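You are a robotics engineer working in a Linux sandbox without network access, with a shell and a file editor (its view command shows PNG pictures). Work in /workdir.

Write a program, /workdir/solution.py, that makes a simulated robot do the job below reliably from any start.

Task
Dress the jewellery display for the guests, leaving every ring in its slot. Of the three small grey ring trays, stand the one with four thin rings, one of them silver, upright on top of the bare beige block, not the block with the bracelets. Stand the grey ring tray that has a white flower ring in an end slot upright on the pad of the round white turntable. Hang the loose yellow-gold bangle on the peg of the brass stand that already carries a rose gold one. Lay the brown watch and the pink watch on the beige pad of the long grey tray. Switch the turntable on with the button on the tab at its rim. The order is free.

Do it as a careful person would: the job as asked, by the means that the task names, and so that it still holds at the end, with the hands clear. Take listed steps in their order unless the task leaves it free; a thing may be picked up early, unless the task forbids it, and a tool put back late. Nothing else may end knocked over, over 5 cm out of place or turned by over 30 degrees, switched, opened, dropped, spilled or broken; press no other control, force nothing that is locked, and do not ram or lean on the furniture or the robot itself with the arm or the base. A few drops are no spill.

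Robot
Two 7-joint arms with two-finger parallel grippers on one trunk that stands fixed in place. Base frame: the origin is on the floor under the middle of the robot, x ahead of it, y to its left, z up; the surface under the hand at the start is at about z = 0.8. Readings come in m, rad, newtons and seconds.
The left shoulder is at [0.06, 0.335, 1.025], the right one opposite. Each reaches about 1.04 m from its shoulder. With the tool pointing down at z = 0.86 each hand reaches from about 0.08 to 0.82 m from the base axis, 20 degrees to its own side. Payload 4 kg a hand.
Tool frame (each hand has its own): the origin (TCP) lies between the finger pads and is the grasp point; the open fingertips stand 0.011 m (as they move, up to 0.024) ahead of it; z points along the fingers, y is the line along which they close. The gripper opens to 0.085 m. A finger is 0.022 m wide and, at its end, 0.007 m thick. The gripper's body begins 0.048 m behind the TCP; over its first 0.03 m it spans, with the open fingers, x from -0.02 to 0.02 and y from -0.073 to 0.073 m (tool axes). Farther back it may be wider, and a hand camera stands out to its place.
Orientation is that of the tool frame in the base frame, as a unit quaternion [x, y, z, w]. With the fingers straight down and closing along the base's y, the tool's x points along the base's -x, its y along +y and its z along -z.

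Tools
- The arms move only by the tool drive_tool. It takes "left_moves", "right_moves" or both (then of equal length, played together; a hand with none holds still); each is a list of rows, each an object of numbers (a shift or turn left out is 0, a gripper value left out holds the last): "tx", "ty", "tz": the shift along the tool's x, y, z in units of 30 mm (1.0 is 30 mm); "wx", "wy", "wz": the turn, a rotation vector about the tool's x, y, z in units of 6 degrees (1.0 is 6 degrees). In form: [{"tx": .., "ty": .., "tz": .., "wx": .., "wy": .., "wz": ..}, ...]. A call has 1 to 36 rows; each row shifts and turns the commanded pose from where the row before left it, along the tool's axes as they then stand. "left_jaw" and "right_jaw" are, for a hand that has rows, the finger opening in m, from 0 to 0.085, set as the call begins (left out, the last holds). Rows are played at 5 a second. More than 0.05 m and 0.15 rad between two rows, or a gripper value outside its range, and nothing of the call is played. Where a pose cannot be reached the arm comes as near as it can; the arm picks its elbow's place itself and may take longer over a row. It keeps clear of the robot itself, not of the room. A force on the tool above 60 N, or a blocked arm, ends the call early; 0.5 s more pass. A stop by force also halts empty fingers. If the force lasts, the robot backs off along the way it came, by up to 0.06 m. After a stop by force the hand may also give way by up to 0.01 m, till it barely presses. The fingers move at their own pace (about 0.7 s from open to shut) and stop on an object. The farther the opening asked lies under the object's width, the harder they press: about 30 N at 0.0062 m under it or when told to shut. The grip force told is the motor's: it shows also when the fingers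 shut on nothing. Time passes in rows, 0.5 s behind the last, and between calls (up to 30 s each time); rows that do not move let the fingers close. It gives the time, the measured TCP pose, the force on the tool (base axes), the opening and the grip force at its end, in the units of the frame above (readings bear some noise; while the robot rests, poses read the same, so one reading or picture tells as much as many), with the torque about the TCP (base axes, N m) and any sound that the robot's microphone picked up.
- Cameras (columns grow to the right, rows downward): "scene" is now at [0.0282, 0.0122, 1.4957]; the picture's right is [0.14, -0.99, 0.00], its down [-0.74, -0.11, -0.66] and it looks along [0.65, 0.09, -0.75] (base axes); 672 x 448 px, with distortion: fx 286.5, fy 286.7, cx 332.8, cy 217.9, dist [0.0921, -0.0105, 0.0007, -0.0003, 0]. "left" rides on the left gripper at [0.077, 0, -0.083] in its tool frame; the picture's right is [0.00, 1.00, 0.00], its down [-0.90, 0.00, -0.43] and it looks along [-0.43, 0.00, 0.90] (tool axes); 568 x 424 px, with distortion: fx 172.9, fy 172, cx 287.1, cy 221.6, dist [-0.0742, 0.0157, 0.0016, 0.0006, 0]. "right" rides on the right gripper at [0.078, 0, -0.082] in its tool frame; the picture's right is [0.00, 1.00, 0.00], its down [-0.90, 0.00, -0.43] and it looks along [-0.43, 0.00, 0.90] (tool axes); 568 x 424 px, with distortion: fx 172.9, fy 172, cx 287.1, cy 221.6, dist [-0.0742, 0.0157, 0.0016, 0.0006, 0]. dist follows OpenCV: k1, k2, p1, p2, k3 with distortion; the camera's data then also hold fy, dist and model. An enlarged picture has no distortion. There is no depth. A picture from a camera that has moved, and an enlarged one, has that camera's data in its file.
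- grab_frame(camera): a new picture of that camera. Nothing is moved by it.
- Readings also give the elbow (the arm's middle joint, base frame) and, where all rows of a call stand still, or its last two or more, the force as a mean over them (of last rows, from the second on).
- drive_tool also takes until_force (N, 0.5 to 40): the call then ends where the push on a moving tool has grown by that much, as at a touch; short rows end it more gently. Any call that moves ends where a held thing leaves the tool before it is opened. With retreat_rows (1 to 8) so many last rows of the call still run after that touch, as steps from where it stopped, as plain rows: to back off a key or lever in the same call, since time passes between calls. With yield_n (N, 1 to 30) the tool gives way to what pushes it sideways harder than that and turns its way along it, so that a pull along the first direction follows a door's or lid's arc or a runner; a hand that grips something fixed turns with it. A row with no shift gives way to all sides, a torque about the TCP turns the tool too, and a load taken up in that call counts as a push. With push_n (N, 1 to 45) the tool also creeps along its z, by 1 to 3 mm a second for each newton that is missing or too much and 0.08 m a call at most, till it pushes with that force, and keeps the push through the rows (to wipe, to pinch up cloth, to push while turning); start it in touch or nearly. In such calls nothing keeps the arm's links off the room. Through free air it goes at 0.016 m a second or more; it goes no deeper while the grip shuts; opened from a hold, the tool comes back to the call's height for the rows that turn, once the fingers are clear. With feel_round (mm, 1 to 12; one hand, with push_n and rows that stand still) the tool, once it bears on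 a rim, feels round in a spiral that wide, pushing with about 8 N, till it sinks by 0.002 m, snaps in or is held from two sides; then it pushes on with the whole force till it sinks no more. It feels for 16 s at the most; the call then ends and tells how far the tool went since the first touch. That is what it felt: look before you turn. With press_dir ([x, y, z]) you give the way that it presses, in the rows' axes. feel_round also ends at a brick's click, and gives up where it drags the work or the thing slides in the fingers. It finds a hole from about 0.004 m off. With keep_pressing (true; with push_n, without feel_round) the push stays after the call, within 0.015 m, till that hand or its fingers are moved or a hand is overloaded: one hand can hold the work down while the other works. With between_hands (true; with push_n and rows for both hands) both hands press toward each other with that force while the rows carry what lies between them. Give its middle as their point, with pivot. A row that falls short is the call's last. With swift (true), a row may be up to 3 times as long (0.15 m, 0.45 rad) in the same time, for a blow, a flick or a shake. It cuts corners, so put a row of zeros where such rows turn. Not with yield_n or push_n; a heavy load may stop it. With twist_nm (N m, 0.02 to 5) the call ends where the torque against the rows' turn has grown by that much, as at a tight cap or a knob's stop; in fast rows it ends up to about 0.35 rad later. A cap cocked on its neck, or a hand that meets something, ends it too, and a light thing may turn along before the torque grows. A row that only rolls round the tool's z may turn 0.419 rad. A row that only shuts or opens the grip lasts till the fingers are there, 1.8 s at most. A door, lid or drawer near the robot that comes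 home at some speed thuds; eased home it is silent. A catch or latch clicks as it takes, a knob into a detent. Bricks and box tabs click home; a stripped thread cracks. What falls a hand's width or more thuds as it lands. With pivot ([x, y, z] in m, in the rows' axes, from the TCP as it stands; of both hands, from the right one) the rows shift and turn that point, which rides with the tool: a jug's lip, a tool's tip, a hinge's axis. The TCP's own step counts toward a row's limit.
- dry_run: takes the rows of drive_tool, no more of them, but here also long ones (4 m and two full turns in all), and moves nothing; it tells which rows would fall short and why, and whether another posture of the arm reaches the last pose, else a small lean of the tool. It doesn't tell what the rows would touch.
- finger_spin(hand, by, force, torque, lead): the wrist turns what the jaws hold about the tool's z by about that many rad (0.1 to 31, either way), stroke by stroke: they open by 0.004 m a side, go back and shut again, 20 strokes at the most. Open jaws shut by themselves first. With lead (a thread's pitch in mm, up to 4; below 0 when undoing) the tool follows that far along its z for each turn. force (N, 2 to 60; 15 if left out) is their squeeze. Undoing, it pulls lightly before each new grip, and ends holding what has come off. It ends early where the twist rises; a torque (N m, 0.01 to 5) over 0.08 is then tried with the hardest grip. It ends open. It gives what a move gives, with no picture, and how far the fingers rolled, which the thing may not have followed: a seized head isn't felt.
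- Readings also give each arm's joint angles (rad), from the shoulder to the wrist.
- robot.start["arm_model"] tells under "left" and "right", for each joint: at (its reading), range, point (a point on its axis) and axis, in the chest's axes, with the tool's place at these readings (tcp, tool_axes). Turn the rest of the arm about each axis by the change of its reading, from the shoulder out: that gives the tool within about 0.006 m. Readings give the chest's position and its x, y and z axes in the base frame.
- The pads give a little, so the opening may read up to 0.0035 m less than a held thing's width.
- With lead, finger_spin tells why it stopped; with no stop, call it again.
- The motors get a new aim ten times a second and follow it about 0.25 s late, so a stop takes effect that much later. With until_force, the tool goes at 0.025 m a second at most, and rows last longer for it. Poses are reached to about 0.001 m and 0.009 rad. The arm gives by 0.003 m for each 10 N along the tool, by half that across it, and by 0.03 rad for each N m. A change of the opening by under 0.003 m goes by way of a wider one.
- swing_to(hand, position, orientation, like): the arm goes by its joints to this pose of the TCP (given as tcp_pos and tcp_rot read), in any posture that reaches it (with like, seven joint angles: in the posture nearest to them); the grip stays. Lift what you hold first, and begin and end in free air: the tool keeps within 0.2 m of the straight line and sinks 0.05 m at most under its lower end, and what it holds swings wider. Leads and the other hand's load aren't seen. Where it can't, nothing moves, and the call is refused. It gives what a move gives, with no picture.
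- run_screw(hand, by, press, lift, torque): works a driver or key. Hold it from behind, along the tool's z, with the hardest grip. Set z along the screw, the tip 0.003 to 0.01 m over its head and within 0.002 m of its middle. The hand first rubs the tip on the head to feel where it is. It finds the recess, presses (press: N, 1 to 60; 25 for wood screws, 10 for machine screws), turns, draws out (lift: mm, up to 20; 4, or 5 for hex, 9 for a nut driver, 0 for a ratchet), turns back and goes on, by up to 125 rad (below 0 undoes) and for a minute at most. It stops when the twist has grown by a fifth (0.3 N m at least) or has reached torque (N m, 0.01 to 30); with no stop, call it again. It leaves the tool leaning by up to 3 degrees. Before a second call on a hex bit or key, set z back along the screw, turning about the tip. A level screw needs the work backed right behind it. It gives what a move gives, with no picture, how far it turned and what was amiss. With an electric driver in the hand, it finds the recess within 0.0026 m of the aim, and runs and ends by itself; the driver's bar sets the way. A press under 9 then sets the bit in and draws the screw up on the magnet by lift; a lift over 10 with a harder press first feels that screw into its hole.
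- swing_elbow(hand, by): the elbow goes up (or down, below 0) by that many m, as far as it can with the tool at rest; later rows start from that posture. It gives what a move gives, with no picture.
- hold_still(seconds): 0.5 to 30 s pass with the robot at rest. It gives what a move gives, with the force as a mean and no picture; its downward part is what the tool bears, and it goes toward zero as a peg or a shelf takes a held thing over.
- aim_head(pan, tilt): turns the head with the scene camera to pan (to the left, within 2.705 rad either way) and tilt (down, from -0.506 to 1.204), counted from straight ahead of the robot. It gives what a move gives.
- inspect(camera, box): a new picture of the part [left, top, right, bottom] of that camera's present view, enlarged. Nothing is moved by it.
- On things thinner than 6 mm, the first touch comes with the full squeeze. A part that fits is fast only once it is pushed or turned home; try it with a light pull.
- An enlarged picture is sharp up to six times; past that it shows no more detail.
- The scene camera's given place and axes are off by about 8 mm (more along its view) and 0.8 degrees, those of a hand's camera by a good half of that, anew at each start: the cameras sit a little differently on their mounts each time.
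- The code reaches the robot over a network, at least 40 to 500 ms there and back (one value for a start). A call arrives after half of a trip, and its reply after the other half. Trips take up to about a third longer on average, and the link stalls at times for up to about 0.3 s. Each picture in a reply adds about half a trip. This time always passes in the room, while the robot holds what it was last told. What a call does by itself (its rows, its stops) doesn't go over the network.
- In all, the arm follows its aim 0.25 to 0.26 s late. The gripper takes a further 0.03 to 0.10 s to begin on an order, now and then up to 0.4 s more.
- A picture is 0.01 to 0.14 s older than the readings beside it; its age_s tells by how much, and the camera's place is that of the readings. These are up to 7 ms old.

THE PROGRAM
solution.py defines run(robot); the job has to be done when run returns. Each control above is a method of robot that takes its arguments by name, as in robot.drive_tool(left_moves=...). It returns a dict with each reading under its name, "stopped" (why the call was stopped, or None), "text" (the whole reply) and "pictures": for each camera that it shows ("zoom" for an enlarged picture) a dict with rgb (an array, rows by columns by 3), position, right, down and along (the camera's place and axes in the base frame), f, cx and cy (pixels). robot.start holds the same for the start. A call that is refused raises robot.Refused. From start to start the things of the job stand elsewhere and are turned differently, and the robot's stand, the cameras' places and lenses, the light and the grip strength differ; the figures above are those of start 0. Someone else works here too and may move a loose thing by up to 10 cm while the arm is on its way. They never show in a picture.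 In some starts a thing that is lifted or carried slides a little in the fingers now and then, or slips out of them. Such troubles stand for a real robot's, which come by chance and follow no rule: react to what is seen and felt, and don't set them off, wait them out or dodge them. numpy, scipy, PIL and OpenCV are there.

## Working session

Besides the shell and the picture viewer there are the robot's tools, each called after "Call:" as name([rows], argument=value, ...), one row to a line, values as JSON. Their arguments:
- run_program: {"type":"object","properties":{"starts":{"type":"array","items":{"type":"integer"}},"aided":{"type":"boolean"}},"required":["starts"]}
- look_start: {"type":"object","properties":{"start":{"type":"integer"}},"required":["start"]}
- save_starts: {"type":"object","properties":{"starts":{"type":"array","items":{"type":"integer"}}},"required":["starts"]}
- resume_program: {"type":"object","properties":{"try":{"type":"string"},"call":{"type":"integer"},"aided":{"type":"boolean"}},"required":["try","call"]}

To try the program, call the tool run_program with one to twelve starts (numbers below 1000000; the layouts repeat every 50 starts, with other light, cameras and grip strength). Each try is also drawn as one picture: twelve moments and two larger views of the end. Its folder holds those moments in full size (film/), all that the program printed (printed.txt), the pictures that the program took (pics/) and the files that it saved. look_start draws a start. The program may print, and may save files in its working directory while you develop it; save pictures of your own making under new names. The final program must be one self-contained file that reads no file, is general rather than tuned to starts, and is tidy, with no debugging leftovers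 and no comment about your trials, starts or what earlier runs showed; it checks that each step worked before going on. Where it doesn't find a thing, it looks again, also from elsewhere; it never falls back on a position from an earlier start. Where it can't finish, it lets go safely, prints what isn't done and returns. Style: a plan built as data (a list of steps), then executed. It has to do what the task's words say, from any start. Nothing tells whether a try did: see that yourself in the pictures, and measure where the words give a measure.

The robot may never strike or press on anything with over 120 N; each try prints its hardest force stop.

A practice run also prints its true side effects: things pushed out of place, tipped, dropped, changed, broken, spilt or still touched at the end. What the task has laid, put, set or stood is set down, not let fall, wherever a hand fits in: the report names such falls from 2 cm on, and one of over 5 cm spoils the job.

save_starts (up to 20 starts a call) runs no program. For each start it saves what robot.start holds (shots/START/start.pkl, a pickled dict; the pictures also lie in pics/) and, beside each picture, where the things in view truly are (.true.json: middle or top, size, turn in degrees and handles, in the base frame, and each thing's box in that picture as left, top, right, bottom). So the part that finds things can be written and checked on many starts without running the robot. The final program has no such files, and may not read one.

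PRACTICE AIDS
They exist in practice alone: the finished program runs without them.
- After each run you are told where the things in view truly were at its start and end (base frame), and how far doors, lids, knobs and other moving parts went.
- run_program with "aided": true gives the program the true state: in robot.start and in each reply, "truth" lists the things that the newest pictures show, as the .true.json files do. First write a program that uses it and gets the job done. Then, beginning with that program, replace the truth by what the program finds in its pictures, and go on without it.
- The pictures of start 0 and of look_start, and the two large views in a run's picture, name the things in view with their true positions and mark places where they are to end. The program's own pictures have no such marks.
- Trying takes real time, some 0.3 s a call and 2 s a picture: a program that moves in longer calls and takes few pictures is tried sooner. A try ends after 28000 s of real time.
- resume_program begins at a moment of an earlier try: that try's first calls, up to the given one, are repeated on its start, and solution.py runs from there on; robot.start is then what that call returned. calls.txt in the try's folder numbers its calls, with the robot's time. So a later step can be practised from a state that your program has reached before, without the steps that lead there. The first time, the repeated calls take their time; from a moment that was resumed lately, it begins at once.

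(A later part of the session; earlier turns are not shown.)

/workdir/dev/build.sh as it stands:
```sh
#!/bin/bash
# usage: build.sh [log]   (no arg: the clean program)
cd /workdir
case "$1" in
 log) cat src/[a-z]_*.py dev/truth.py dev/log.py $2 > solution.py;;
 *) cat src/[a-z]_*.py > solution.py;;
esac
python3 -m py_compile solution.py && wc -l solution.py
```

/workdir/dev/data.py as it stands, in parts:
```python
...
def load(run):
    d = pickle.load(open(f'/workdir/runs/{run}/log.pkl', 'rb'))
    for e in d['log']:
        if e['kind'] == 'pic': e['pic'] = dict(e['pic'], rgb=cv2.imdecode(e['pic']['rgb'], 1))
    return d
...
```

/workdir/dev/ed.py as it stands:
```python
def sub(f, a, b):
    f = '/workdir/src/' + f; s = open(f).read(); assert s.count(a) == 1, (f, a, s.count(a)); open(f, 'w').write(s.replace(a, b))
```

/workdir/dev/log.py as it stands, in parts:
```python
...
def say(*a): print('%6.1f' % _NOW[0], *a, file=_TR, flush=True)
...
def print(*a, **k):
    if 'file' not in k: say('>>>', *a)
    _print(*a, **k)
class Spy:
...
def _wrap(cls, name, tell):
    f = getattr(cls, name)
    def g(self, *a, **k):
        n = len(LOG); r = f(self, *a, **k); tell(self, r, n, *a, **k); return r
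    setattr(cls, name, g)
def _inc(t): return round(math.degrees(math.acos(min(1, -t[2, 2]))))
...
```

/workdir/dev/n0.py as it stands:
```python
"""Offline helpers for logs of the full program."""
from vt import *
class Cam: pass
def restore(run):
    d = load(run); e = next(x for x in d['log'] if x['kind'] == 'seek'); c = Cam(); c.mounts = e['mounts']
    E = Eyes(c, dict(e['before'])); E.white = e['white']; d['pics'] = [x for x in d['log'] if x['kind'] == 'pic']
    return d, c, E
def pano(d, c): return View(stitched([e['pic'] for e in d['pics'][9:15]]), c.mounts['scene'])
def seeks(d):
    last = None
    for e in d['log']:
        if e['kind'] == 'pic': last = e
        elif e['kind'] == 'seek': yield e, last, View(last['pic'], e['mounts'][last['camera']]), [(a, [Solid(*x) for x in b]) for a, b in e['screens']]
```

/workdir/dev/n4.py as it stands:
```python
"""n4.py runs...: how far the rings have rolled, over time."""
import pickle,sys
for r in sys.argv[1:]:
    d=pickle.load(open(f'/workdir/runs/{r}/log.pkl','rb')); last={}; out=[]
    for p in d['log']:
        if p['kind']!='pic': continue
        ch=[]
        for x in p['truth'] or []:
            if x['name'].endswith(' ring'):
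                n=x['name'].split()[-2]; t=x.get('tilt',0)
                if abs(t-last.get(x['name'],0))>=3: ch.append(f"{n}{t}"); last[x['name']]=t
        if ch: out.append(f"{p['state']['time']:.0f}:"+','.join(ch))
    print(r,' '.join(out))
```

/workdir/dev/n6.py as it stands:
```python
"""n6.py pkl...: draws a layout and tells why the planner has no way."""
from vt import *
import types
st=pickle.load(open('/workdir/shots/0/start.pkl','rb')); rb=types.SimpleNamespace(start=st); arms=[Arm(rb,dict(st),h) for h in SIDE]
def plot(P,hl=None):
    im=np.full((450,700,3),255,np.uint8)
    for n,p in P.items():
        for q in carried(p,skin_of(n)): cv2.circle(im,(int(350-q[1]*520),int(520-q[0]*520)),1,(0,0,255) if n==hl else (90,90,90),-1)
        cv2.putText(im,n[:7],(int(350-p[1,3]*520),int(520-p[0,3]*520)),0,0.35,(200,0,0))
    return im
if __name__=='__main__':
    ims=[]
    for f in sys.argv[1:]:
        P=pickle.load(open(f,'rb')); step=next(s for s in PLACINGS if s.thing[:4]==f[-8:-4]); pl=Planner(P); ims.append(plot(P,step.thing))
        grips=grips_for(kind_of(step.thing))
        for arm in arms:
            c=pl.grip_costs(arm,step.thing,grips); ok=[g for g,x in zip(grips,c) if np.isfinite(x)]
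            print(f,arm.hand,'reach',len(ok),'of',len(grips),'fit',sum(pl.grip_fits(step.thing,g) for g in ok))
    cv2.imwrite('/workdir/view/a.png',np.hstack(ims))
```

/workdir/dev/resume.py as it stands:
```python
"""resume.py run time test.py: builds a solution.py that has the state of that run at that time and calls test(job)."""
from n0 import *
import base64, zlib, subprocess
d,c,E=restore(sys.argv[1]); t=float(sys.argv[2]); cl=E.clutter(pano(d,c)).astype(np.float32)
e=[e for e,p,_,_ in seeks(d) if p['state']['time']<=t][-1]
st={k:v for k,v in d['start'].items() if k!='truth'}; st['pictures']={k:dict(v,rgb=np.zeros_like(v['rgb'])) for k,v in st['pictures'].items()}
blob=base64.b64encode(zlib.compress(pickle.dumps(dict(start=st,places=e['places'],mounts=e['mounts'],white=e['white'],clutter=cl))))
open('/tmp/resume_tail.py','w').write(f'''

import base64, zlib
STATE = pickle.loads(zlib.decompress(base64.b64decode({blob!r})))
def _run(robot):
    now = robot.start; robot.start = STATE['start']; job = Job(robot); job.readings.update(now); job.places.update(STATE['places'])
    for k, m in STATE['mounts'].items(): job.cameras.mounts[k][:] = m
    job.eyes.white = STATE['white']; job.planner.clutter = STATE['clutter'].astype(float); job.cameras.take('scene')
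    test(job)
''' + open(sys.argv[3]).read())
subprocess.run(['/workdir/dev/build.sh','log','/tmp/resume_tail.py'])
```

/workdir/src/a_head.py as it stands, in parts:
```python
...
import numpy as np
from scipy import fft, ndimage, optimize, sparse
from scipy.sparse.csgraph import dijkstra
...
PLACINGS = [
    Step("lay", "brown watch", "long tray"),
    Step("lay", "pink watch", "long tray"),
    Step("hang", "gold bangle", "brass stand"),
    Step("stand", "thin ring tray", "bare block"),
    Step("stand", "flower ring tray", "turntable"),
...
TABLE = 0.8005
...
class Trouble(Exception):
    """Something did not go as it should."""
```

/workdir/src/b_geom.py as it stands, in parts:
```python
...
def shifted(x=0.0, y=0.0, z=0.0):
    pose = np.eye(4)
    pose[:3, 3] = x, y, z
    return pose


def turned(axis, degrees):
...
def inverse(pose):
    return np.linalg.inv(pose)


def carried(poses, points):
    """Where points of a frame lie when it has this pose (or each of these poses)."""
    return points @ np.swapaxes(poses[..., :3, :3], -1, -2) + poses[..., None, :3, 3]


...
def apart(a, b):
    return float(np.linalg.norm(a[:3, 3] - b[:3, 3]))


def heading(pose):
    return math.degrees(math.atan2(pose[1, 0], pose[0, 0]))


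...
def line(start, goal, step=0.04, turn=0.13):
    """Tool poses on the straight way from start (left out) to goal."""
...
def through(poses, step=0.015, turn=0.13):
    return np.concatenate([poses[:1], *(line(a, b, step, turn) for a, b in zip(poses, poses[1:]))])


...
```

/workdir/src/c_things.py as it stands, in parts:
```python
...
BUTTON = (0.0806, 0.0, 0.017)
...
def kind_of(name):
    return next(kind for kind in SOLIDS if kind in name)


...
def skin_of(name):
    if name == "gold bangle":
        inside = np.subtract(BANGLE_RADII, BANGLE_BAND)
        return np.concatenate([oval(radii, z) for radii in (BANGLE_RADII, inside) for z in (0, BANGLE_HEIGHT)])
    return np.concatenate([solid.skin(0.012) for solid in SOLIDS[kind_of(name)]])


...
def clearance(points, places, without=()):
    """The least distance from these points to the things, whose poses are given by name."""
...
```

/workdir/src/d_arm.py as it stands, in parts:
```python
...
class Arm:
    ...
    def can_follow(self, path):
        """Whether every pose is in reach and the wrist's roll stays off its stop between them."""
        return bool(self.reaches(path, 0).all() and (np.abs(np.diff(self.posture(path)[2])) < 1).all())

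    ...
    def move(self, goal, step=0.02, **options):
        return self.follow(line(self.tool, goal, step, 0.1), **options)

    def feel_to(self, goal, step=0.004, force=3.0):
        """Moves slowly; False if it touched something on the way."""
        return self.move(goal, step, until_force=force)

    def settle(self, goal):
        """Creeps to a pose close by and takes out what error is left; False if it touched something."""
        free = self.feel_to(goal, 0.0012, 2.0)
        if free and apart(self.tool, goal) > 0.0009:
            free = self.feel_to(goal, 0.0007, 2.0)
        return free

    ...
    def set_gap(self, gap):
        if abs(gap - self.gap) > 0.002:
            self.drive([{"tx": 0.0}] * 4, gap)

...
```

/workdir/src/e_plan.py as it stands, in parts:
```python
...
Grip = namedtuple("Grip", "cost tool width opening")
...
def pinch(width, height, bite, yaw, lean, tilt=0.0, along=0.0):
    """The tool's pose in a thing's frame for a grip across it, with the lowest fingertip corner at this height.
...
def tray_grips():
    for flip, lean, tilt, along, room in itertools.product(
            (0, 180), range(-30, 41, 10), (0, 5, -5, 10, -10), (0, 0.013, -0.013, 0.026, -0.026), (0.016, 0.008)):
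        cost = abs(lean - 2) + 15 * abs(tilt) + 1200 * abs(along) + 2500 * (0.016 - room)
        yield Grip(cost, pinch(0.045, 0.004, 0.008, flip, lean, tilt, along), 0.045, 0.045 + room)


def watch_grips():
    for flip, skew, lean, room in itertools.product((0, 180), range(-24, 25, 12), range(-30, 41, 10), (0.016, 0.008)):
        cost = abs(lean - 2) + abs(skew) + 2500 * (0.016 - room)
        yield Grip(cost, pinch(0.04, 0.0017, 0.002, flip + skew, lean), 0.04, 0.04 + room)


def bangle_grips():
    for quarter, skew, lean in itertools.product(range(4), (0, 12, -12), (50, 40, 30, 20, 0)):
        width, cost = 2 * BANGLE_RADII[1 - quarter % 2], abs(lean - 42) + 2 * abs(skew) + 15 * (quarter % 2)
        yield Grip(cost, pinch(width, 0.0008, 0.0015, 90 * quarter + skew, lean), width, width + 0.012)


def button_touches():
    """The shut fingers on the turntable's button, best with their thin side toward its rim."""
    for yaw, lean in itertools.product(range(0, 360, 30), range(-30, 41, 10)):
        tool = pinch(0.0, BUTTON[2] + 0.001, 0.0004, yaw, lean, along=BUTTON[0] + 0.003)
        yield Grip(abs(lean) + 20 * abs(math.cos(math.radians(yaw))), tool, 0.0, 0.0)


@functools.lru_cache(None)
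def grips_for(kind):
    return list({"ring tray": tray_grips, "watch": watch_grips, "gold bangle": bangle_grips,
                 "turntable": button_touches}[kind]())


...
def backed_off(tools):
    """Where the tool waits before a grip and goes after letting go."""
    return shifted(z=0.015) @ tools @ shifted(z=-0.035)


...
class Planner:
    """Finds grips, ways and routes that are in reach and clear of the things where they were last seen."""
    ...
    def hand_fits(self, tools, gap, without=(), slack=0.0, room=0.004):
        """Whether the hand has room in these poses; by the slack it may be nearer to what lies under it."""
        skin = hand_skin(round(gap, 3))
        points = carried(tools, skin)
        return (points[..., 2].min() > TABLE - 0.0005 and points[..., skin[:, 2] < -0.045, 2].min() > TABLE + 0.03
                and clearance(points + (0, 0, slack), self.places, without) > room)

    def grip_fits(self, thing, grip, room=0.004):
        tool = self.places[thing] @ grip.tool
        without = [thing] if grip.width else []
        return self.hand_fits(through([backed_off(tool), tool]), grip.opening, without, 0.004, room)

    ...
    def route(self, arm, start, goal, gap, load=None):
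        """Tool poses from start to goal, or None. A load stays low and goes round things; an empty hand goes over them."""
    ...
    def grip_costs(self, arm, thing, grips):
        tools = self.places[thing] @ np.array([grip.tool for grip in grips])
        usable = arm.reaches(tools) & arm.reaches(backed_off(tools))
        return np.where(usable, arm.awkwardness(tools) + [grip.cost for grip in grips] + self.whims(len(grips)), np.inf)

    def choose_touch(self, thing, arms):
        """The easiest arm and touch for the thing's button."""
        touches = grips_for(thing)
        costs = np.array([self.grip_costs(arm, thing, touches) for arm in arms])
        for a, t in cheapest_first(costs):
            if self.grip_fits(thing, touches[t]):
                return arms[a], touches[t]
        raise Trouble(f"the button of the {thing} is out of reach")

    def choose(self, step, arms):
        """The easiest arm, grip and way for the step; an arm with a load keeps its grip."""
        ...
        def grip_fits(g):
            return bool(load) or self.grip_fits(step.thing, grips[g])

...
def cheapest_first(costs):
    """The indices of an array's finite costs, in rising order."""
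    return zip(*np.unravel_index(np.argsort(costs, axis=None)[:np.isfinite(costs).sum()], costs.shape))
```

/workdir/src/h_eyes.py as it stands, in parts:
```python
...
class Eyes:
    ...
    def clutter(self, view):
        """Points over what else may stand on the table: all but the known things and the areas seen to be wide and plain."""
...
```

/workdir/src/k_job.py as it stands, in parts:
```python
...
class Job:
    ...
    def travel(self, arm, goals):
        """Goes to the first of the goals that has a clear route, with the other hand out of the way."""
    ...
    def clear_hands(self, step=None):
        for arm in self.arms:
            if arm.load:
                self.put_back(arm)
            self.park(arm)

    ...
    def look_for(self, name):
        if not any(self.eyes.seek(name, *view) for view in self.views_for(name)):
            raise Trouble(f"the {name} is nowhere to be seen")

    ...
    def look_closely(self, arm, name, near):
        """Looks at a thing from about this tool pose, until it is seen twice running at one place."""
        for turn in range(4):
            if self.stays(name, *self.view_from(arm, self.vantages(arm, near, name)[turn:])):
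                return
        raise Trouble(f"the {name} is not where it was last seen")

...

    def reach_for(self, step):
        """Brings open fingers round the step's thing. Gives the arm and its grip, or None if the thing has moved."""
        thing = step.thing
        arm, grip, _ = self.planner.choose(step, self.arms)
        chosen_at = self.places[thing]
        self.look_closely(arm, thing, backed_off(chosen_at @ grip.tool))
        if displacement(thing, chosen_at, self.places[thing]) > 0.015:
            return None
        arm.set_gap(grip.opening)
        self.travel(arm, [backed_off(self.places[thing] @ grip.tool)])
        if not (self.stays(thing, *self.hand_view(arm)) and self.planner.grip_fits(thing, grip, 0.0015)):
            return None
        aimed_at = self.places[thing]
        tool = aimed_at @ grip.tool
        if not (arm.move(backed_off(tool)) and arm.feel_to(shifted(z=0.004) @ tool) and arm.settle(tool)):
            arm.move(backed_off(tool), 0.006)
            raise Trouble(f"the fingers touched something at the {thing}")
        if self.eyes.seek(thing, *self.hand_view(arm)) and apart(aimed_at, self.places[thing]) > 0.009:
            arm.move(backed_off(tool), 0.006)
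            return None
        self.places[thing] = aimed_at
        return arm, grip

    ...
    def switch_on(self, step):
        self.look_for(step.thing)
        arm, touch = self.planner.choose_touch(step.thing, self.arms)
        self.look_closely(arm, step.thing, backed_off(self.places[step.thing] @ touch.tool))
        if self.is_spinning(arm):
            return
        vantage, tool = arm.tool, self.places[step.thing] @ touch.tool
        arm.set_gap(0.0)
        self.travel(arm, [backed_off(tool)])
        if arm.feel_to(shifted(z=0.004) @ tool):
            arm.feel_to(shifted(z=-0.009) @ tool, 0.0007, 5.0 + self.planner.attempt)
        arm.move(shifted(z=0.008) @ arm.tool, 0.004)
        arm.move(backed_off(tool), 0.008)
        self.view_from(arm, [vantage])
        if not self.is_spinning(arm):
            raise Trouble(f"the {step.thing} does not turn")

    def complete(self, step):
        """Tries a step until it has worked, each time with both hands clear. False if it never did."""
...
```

View /workdir/view/a.png

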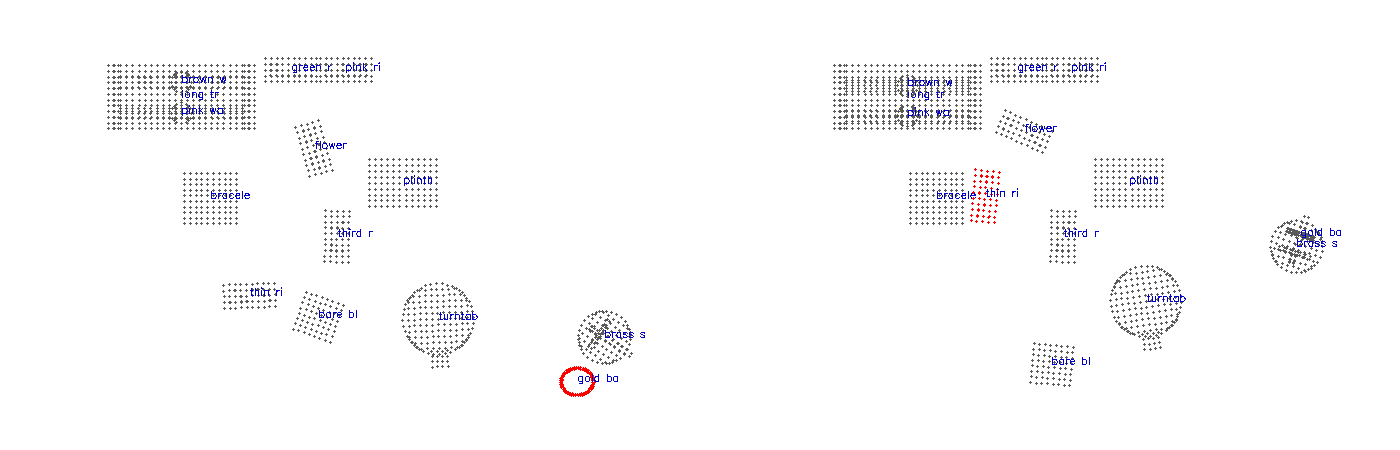

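```bash
cd /workdir/dev; export OMP_NUM_THREADS=1 OPENBLAS_NUM_THREADS=1; cp -r ../src ../old/src_v2; python3 - <<'E'
from ed import sub
sub('e_plan.py','''def button_touches():
    """The shut fingers on the turntable's button, best with their thin side toward its rim."""
    for yaw, lean in itertools.product(range(0, 360, 30), range(-30, 41, 10)):
        tool = pinch(0.0, BUTTON[2] + 0.001, 0.0004, yaw, lean, along=BUTTON[0] + 0.003)
        yield Grip(abs(lean) + 20 * abs(math.cos(math.radians(yaw))), tool, 0.0, 0.0)


@functools.lru_cache(None)
def grips_for(kind):
    return list({"ring tray": tray_grips, "watch": watch_grips, "gold bangle": bangle_grips,
                 "turntable": button_touches}[kind]())
''','''def touches(height, spots):
    """The shut fingers just over these spots of a thing's x axis, best with their thin side along it."""
    return [Grip(abs(lean) + 20 * abs(math.cos(math.radians(yaw))), pinch(0.0, height + 0.001, 0.0004, yaw, lean, along=along), 0, 0)
            for along, yaw, lean in itertools.product(spots, range(0, 360, 30), range(-30, 41, 10))]


GRIPS = {"ring tray": list(tray_grips()), "watch": list(watch_grips()), "gold bangle": list(bangle_grips())}
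TOUCHES = {"ring tray": touches(0.021, (0.052, -0.052)), "watch": touches(0.0105, [0]), "gold bangle": touches(0.001, [0]),
           "turntable": touches(BUTTON[2], [BUTTON[0] + 0.003])}
''')
sub('e_plan.py','''        without = [thing] if grip.width else []''','''        without = [thing] if grip.width or thing == "gold bangle" else []''')
sub('e_plan.py','''        """The easiest arm and touch for the thing's button."""
        touches = grips_for(thing)
        costs = np.array([self.grip_costs(arm, thing, touches) for arm in arms])
        for a, t in cheapest_first(costs):
            if self.grip_fits(thing, touches[t]):
                return arms[a], touches[t]
        raise Trouble(f"the button of the {thing} is out of reach")
''','''        """The easiest arm and touch, for pressing the thing's button or for dragging it."""
        options = TOUCHES[kind_of(thing)]
        for a, t in cheapest_first(np.array([self.grip_costs(arm, thing, options) for arm in arms])):
            if self.grip_fits(thing, options[t]):
                return arms[a], options[t]
        raise Trouble(f"the fingers cannot get at the {thing}")

    def choose_drag(self, thing, arm, tool):
        """A clear shift over the table to where the thing has more room and lies nearer before the arm."""
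        place, skin = self.places[thing], skin_of(thing)
        shifts = [turned("z", way) @ shifted(far) @ turned("z", -way) for way in range(0, 360, 20) for far in (0.03, 0.06, 0.1)]

        def room(poses):
            points = carried(poses, skin).reshape(-1, 3)
            return min(clearance(points, self.places, [thing]), spatial.KDTree(self.clutter[:, :2]).query(points[:, :2])[0].min())

        def ease(shift):
            return room(shift @ place) - 0.15 * apart(shift @ place, shifted(0.45, 0.3 * arm.side, TABLE))

        for shift in sorted(shifts, key=ease, reverse=True) if place[2, 3] < TABLE + 0.01 else ():
            tools = through([tool, shift @ tool, backed_off(shift @ tool)])
            if (arm.can_follow(tools) and self.hand_fits(tools, 0.0, [thing], 0.004)
                    and room(line(tool, shift @ tool, 0.01) @ inverse(tool) @ place) > min(0.005, room(place) - 0.001)):
                return shift
        raise Trouble(f"the {thing} can be neither gripped nor dragged")
''')
sub('e_plan.py','grips_for(kind_of(step.thing))','GRIPS[kind_of(step.thing)]')
sub('a_head.py','from scipy import fft, ndimage, optimize, sparse','from scipy import fft, ndimage, optimize, sparse, spatial')
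sub('k_job.py','''    def reach_for(self, step):
        """Brings open fingers round the step's thing. Gives the arm and its grip, or None if the thing has moved."""
        thing = step.thing
        arm, grip, _ = self.planner.choose(step, self.arms)
''','''    @contextlib.contextmanager
    def fingertips_at(self, arm, tool):
        """Brings the shut fingers to just over this pose, and takes them away again afterwards."""
        arm.set_gap(0.0)
        self.travel(arm, [backed_off(tool)])
        free = arm.feel_to(shifted(z=0.004) @ tool)
        yield free
        arm.move(shifted(z=0.012) @ arm.tool, 0.004)
        arm.move(backed_off(arm.tool), 0.008)

    def drag(self, thing):
        """Slides a thing to a better spot: the bangle from within, anything else under a light press."""
        arm, touch = self.planner.choose_touch(thing, self.arms)
        self.look_closely(arm, thing, backed_off(self.places[thing] @ touch.tool))
        tool = self.places[thing] @ touch.tool
        shift = self.planner.choose_drag(thing, arm, tool)
        with self.fingertips_at(arm, tool) as free:
            if free and thing == "gold bangle":
                arm.settle(tool)
                arm.feel_to(shift @ arm.tool)
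            elif free and not arm.feel_to(shifted(z=-0.005) @ tool, 0.0007, 1.5):
                arm.move(shift @ arm.tool, 0.003, push_n=3.0)
            self.places[thing] = shifted(*(arm.tool - tool)[:2, 3]) @ self.places[thing]
        self.look_for(thing)

    def reach_for(self, step):
        """Brings open fingers round the step's thing. Gives the arm and its grip, or None if the thing has moved."""
        thing = step.thing
        try:
            arm, grip, _ = self.planner.choose(step, self.arms)
        except Trouble:
            return self.drag(thing)
''')
sub('k_job.py','''        arm.set_gap(0.0)
        self.travel(arm, [backed_off(tool)])
        if arm.feel_to(shifted(z=0.004) @ tool):
            arm.feel_to(shifted(z=-0.009) @ tool, 0.0007, 5.0 + self.planner.attempt)
        arm.move(shifted(z=0.008) @ arm.tool, 0.004)
        arm.move(backed_off(tool), 0.008)
''','''        with self.fingertips_at(arm, tool) as free:
            if free:
                arm.feel_to(shifted(z=-0.009) @ tool, 0.0007, 5.0 + self.planner.attempt)
''')
E
sed -i 's/grips_for(kind_of(step.thing))/GRIPS[kind_of(step.thing)]/' n6.py; grep -n grips_for *.py ../src/*.py
cat > n7.py <<'E'
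"""n7.py pkl...: the drags that the planner would make."""
from n6 import *
import time
for f in sys.argv[1:]:
    P=pickle.load(open(f,'rb')); step=next(s for s in PLACINGS if s.thing[:4]==f[-8:-4]); pl=Planner(P)
    for k in range(3):
        t0=time.time(); arm,t=pl.choose_touch(step.thing,arms); tool=P[step.thing]@t.tool; s=pl.choose_drag(step.thing,arm,tool)
        print(f,arm.hand,t.cost,np.round((inverse(P[step.thing])@tool)[:3,3],3),np.round(s[:2,3],3),round(time.time()-t0,1),'route',pl.route(arm,arm.rest,backed_off(tool),0.0) is not None)
        P[step.thing]=s@P[step.thing]
        try: a,g,w=pl.choose(step,arms); print('  way',g.cost,w.cost); break
        except Trouble: print('  none')
E
python3 n7.py /tmp/none_*
```

```text
/tmp/none_1_15_gold.pkl right 20.0 [ 0.002 -0.004  0.028] [0.017 0.098] 0.3 route True
  way 12 0.0
/tmp/none_2_14_thin.pkl left 1.2246467991473533e-15 [-0.052  0.     0.046] [-0.094 -0.034] 0.3 route True
  way 2.0 0
```

```bash
cd /workdir; grep -n -E "Trouble|== step|picked|let go" runs/009_start2/trace.txt | head -40; echo; grep -n -E "Trouble|== step|picked|let go" runs/009_start7/trace.txt | head -40; head -3 runs/009_start2/calls.txt; ls runs/009_start2 runs/014_start7
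```

```text
3:  65.5 == step survey table True call 32 real 270
17: 150.2 == step tell apart grey ring trays True call 56 real 392
24: 186.2 picked 0.0395 call 73
28: 207.8 let go call 84
30: 209.9 == step lay brown watch True call 86 real 520
37: 244.4 picked 0.0396 call 103
41: 271.1 let go call 115
43: 274.8 == step lay pink watch True call 119 real 642
51: 333.3 let go call 138
52: 333.3 >>> Trouble with 'hang the gold bangle': the gold bangle has slipped out of the fingers.
60: 396.6 picked 0.0645 call 156
66: 428.7 let go call 165
67: 428.7 >>> Trouble with 'hang the gold bangle': the gold bangle has slipped out of the fingers.
70: 441.4 >>> Trouble with 'hang the gold bangle': there is no way in reach to hang the gold bangle.
73: 441.4 >>> Trouble with 'hang the gold bangle': there is no way in reach to hang the gold bangle.
76: 441.4 >>> Trouble with 'hang the gold bangle': there is no way in reach to hang the gold bangle.
79: 441.4 >>> Trouble with 'hang the gold bangle': there is no way in reach to hang the gold bangle.
82: 441.4 >>> Trouble with 'hang the gold bangle': there is no way in reach to hang the gold bangle.
83: 441.4 == step hang gold bangle False call 179 real 1001
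90: 497.2 picked 0.044 call 194
95: 517.6 let go call 204
97: 521.0 == step stand thin ring tray True call 208 real 1123
104: 558.2 picked 0.0444 call 226
109: 577.3 let go call 236
111: 580.6 == step stand flower ring tray True call 240 real 1241
114: 588.7 == step lay brown watch True call 244 real 1254
117: 588.7 == step lay pink watch True call 246 real 1260
120: 588.7 >>> Trouble with 'hang the gold bangle': there is no way in reach to hang the gold bangle.
123: 588.7 >>> Trouble with 'hang the gold bangle': there is no way in reach to hang the gold bangle.
126: 588.7 >>> Trouble with 'hang the gold bangle': there is no way in reach to hang the gold bangle.
129: 588.7 >>> Trouble with 'hang the gold bangle': there is no way in reach to hang the gold bangle.
132: 588.7 >>> Trouble with 'hang the gold bangle': there is no way in reach to hang the gold bangle.
135: 588.7 >>> Trouble with 'hang the gold bangle': there is no way in reach to hang the gold bangle.
138: 588.7 >>> Trouble with 'hang the gold bangle': there is no way in reach to hang the gold bangle.
139: 588.7 == step hang gold bangle False call 260 real 1328
142: 588.7 == step stand thin ring tray True call 262 real 1335
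145: 588.7 == step stand flower ring tray True call 264 real 1341
153: 659.5 == step switch on turntable True call 285 real 1404
154: 666.9 == step clear hands True call 287 real 1416

3:  60.0 == step survey table True call 32 real 232
17: 137.6 == step tell apart grey ring trays True call 54 real 363
24: 171.1 picked 0.0397 call 71
27: 181.5 let go call 75
28: 181.5 >>> Trouble with 'lay the brown watch': the brown watch has slipped out of the fingers.
36: 210.6 picked 0.0392 call 93
40: 233.3 let go call 103
42: 236.6 == step lay brown watch True call 107 real 585
53: 284.3 picked 0.0393 call 132
58: 304.6 let go call 140
59: 304.6 >>> Trouble with 'lay the pink watch': the pink watch has slipped out of the fingers.
66: 340.7 picked 0.0394 call 159
69: 347.5 let go call 163
70: 347.5 >>> Trouble with 'lay the pink watch': the pink watch has slipped out of the fingers.
75: 376.3 >>> Trouble with 'lay the pink watch': there is no way in reach to lay the pink watch.
82: 405.0 >>> Trouble with 'lay the pink watch': there is no way in reach to lay the pink watch.
86: 426.5 >>> Trouble with 'lay the pink watch': there is no way in reach to lay the pink watch.
92: 450.8 >>> Trouble with 'lay the pink watch': there is no way in reach to lay the pink watch.
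99: 476.1 >>> Trouble with 'lay the pink watch': there is no way in reach to lay the pink watch.
100: 476.1 == step lay pink watch False call 220 real 1000
107: 514.0 picked 0.0541 call 238
111: 538.3 let go call 247
113: 541.5 == step hang gold bangle True call 251 real 1115
120: 574.3 picked 0.0444 call 269
124: 594.2 let go call 280
126: 597.6 == step stand thin ring tray True call 284 real 1236
133: 631.7 picked 0.0444 call 301
138: 652.6 let go call 311
140: 656.3 == step stand flower ring tray True call 315 real 1354
143: 664.4 == step lay brown watch True call 319 real 1367
147: 672.8 >>> Trouble with 'lay the pink watch': there is no way in reach to lay the pink watch.
154: 697.7 >>> Trouble with 'lay the pink watch': there is no way in reach to lay the pink watch.
157: 708.0 >>> Trouble with 'lay the pink watch': there is no way in reach to lay the pink watch.
160: 708.0 >>> Trouble with 'lay the pink watch': there is no way in reach to lay the pink watch.
163: 708.0 >>> Trouble with 'lay the pink watch': there is no way in reach to lay the pink watch.
166: 708.0 >>> Trouble with 'lay the pink watch': there is no way in reach to lay the pink watch.
170: 726.0 >>> Trouble with 'lay the pink watch': there is no way in reach to lay the pink watch.
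171: 726.0 == step lay pink watch False call 354 real 1477
174: 735.8 == step hang gold bangle True call 358 real 1493
177: 735.8 == step stand thin ring tray True call 360 real 1499
1 1.0 s dry_run
2 8.9 s drive_tool
3 9.7 s dry_run
runs/009_start2:
calls.txt
film
film.png
log.pkl
pics
printed.txt
solution.py
trace.txt

runs/014_start7:
calls.txt
film
film.png
log.pkl
pics
printed.txt
solution.py
trace.txt
```

```bash
cd /workdir/dev; export OMP_NUM_THREADS=1 OPENBLAS_NUM_THREADS=1; cat > x_a.py <<'E'
def test(job):
    job.complete(PLACINGS[2])
    job.look_for('thin ring tray'); a = job.places['thin ring tray']
    job.drag('thin ring tray'); print('tray dragged', np.round((job.places['thin ring tray'] - a)[:2, 3], 3), heading(job.places['thin ring tray']) - heading(a))
    job.complete(PLACINGS[3]); job.clear_hands()
E
cat >> log.py <<'E'
_wrap(Planner, 'choose_drag', lambda self, r, n, thing, arm, tool: say('DRAG', thing, arm.hand, np.round(tool[:3, 3], 3), _inc(tool), np.round(r[:2, 3], 3)))
E
python3 resume.py 009_start2 429 x_a.py; sed -n 163,168p ../runs/009_start2/calls.txt
```

```text
1719 solution.py
163 424.6 s drive_tool
164 426.4 s drive_tool
165 428.7 s drive_tool
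166 429.8 s dry_run
167 434.7 s drive_tool
168 439.4 s drive_tool
```

Call:
resume_program(try="009_start2", call=165, aided=true)

```text
start 2: the program ran to its end; ended at 533 s after 64 calls; force stops 0; side effects: none; picture: runs/015_start2/film.png
truly, at the start (base frame, m): knot ring tray middle [0.713, 0.088, 0.811], turned -162.0 degrees; small block top top [0.349, 0.082, 0.852], turned 51.0 degrees; shell ring tray middle [0.501, 0.037, 0.811], turned -170.0 degrees; turntable pad top [0.366, -0.126, 0.834], turned -74.0 degrees; gold bangle middle [0.416, -0.337, 0.803], turned 51.0 degrees; bangle stand peg top [0.854, -0.274, 0.953], turned 109.0 degrees; brown watch middle [0.536, 0.251, 0.805], turned 110.0 degrees; watch tray pad top [0.812, 0.296, 0.832], turned 93.0 degrees; pink watch middle [0.285, 0.325, 0.805], turned -97.0 degrees; turntable switch middle [0.288, -0.148, 0.816], slid to -0.0 (shut 0.0, open 0.002); turntable plate middle [0.366, -0.126, 0.831], turned to 0.0 degrees (shut 0.0, open 360.0); small display block middle [0.349, 0.082, 0.826], turned 49.0 degrees; display turntable middle [0.354, -0.129, 0.813], turned -74.0 degrees; bracelet display block middle [0.668, 0.218, 0.827], turned -90.0 degrees; wreath ring tray middle [0.595, -0.025, 0.811], turned -91.0 degrees
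truly, at the end (base frame, m): knot ring tray middle [0.349, 0.082, 0.863], turned -176.0 degrees; small block top top [0.349, 0.082, 0.852], turned 51.0 degrees; shell ring tray middle [0.501, 0.037, 0.811], turned -170.0 degrees; turntable pad top [0.366, -0.126, 0.834], turned -74.0 degrees; gold bangle middle [0.861, -0.271, 0.924], turned 105.0 degrees; bangle stand peg top [0.854, -0.274, 0.953], turned 109.0 degrees; brown watch middle [0.839, 0.296, 0.837], turned 92.0 degrees; watch tray pad top [0.812, 0.296, 0.832], turned 93.0 degrees; pink watch middle [0.777, 0.294, 0.837], turned 92.0 degrees; turntable switch middle [0.288, -0.148, 0.816], slid to -0.0 (shut 0.0, open 0.002); terminal clear key middle [0.551, -0.726, 0.827], slid to -0.0 (shut 0.0, open 0.002); terminal zero key middle [0.551, -0.75, 0.827], slid to -0.0 (shut 0.0, open 0.002); terminal seven key middle [0.572, -0.726, 0.827], slid to -0.0 (shut 0.0, open 0.002); pink gift card middle [0.58, -0.635, 0.8], turned -2.0 degrees; terminal enter key middle [0.551, -0.774, 0.827], slid to -0.0 (shut 0.0, open 0.002); terminal eight key middle [0.572, -0.75, 0.827], slid to -0.0 (shut 0.0, open 0.002)
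truly, parts that move: turntable switch slides from 0 (shut) to 2 (open) mm: -0 at the start, -0 to -0 on the way, -0 at the end; turntable plate turns from 0 (shut) to 360 (open) degrees: 0 at the start, 0 to 0 on the way, 0 at the end; scale tare key slides from 0 (shut) to 2 (open) mm: -0 at the start, -0 to -0 on the way, -0 at the end; terminal clear key slides from 0 (shut) to 2 (open) mm: -0 at the start, -0 to -0 on the way, -0 at the end; terminal zero key slides from 0 (shut) to 2 (open) mm: -0 at the start, -0 to -0 on the way, -0 at the end; terminal four key slides from 0 (shut) to 2 (open) mm: -0 at the start, -0 to -0 on the way, -0 at the end; cleaning drawer slides from 0 (shut) to 280 (open) mm: 0 at the start, 0 to 0 on the way, 0 at the end; pink ring box lid turns from 0 (shut) to 100 (open) degrees: -0 at the start, -0 to -0 on the way, -0 at the end
tray dragged [-0.003 -0.028] 1.1766667912403648
```

```bash
cd /workdir; cat runs/015_start2/trace.txt | cut -c1-200; cd dev; python3 n4.py 015_start2 2>&1 | tail -5
```

```text
 428.4 seek brass stand scene pic 1 ok [ 0.5  0.1 -0.5] -0
 428.4 seek gold bangle scene pic 7 ok [ 4.9  0.2 -3.5] -80
 428.4 == step hang gold bangle True call 12 real 415
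 428.4 seek thin ring tray scene pic 8 ok [-0.1  0.5 -0. ] 0
 442.1 seek thin ring tray left pic 9 ok [-0.4 -1.4 -0. ] 1
 442.1 DRAG thin ring tray left [0.696 0.136 0.847] 0 [-0.005 -0.03 ]
 452.8 stop call 21 left 1.5 [0.6958, 0.1355, 0.8454] [-0.8, 0.3, 1.4] 0.0 stopped in row 10 (left hand): the force on the tool changed by as much as was a
 468.2 TRUTH moved knot ring tray [0.713 0.088 0.811] [0.71  0.061 0.811]
 468.2 seek thin ring tray scene pic 10 ok [ 0.1 -0.5 -0. ] 0
 468.2 >>> tray dragged [-0.003 -0.028] 1.1766667912403648
 468.2 seek bare block scene pic 11 ok [-0.2  0.7  0.5] 0
 468.2 seek thin ring tray scene pic 12 ok [-0.  -0.4 -0. ] -0
 468.2 choose thin ring tray left g8 w0 lean 10/10
 480.4 seek thin ring tray left pic 13 ok [-1.2  0.8 -0. ] 0
 484.8 seek thin ring tray left pic 14 ok [-1.5  0.7 -0. ] 0
 491.5 seek thin ring tray left pic 15 ok [-1.4  0.9 -0. ] 0
 500.2 picked 0.0439 call 47
 500.2 choose thin ring tray left g8 w0 lean 10/10
 508.0 seek bare block left pic 16 ok [-1.1  1.5  0.5] 0
 508.0 choose thin ring tray left g8 w0 lean 10/10
 521.9 let go call 58
 525.4 seek thin ring tray left pic 17 ok [-1.   0.9  0. ] 0
 525.4 == step stand thin ring tray True call 62 real 657
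015_start2 480:knot3,knot6 508:blossom3
```

```bash
cd /workdir/dev; export OMP_NUM_THREADS=1 OPENBLAS_NUM_THREADS=1; cat > x_a.py <<'E'
def test(job):
    for name in ('gold bangle', 'pink watch'):
        job.look_for(name); a = job.places[name]
        job.drag(name); print('dragged', name, np.round((job.places[name] - a)[:2, 3], 3), heading(job.places[name]) - heading(a))
    job.clear_hands()
E
python3 resume.py 009_start2 150.3 x_a.py
```

```text
1719 solution.py
```

Call:
resume_program(try="009_start2", call=56, aided=true)

```text
start 2: the program ran to its end; ended at 211 s after 35 calls; force stops 0; side effects: none; picture: runs/016_start2/film.png
truly, at the start (base frame, m): knot ring tray middle [0.713, 0.088, 0.811], turned -162.0 degrees; small block top top [0.349, 0.082, 0.852], turned 51.0 degrees; shell ring tray middle [0.501, 0.037, 0.811], turned -170.0 degrees; turntable pad top [0.366, -0.126, 0.834], turned -74.0 degrees; gold bangle middle [0.416, -0.337, 0.803], turned 51.0 degrees; bangle stand peg top [0.854, -0.274, 0.953], turned 109.0 degrees; brown watch middle [0.536, 0.251, 0.805], turned 110.0 degrees; watch tray pad top [0.812, 0.296, 0.832], turned 93.0 degrees; pink watch middle [0.285, 0.325, 0.805], turned -97.0 degrees; turntable switch middle [0.288, -0.148, 0.816], slid to -0.0 (shut 0.0, open 0.002); turntable plate middle [0.366, -0.126, 0.831], turned to 0.0 degrees (shut 0.0, open 360.0); small display block middle [0.349, 0.082, 0.826], turned 49.0 degrees; display turntable middle [0.354, -0.129, 0.813], turned -74.0 degrees; bracelet display block middle [0.668, 0.218, 0.827], turned -90.0 degrees; wreath ring tray middle [0.595, -0.025, 0.811], turned -91.0 degrees
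truly, at the end (base frame, m): knot ring tray middle [0.713, 0.088, 0.811], turned -162.0 degrees; small block top top [0.349, 0.082, 0.852], turned 51.0 degrees; shell ring tray middle [0.501, 0.037, 0.811], turned -170.0 degrees; turntable pad top [0.366, -0.126, 0.834], turned -74.0 degrees; gold bangle middle [0.448, -0.313, 0.803], turned 47.0 degrees; bangle stand peg top [0.854, -0.274, 0.953], turned 109.0 degrees; brown watch middle [0.536, 0.251, 0.805], turned 110.0 degrees; watch tray pad top [0.812, 0.296, 0.832], turned 93.0 degrees; pink watch middle [0.379, 0.308, 0.805], turned -97.0 degrees; turntable switch middle [0.288, -0.148, 0.816], slid to -0.0 (shut 0.0, open 0.002); terminal clear key middle [0.551, -0.726, 0.827], slid to -0.0 (shut 0.0, open 0.002); terminal zero key middle [0.551, -0.75, 0.827], slid to -0.0 (shut 0.0, open 0.002); terminal seven key middle [0.572, -0.726, 0.827], slid to -0.0 (shut 0.0, open 0.002); pink gift card middle [0.58, -0.635, 0.8], turned -2.0 degrees; terminal enter key middle [0.551, -0.774, 0.827], slid to -0.0 (shut 0.0, open 0.002); terminal eight key middle [0.572, -0.75, 0.827], slid to -0.0 (shut 0.0, open 0.002)
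truly, parts that move: turntable switch slides from 0 (shut) to 2 (open) mm: -0 at the start, -0 to -0 on the way, -0 at the end; turntable plate turns from 0 (shut) to 360 (open) degrees: 0 at the start, 0 to 0 on the way, 0 at the end; scale tare key slides from 0 (shut) to 2 (open) mm: -0 at the start, -0 to -0 on the way, -0 at the end; terminal clear key slides from 0 (shut) to 2 (open) mm: -0 at the start, -0 to -0 on the way, -0 at the end; terminal zero key slides from 0 (shut) to 2 (open) mm: -0 at the start, -0 to -0 on the way, -0 at the end; terminal four key slides from 0 (shut) to 2 (open) mm: -0 at the start, -0 to -0 on the way, -0 at the end; cleaning drawer slides from 0 (shut) to 280 (open) mm: 0 at the start, 0 to 0 on the way, 0 at the end; pink ring box lid turns from 0 (shut) to 100 (open) degrees: -0 at the start, -0 to -0 on the way, -0 at the end
dragged gold bangle [0.031 0.024] -3.6310642949960723
dragged pink watch [ 0.094 -0.017] -0.330787028717225
```

```bash
cd /workdir; cat runs/016_start2/trace.txt | cut -c1-200
```

```text
 151.4 seek gold bangle scene pic 1 ok [ 0.8 -0.3  0.5] -1
 156.9 seek gold bangle right pic 2 ok [-0.4 -0.3  0.5] -1
 156.9 DRAG gold bangle right [ 0.416 -0.337  0.827] 0 [0.046 0.039]
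 183.0 TRUTH moved gold bangle [ 0.416 -0.337  0.803] [ 0.448 -0.313  0.803]
 183.0 seek gold bangle scene pic 3 ok [ 0.3 -0.3  0.5] -0
 183.0 >>> dragged gold bangle [0.031 0.024] -3.6310642949960723
 183.0 seek pink watch scene pic 4 ok [-0.5 -0.3  0.5] 1
 188.6 seek pink watch left pic 5 ok [ 0.1 -0.2  0.5] 1
 188.6 DRAG pink watch left [0.281 0.325 0.838] 10 [0.1 0. ]
 210.8 TRUTH moved pink watch [0.285 0.325 0.805] [0.379 0.308 0.805]
 210.8 seek pink watch scene pic 6 ok [-1.  -0.8  0.5] 0
 210.8 >>> dragged pink watch [ 0.094 -0.017] -0.330787028717225
```

```bash
cd /workdir; dev/build.sh log
```

```text
1705 solution.py
```

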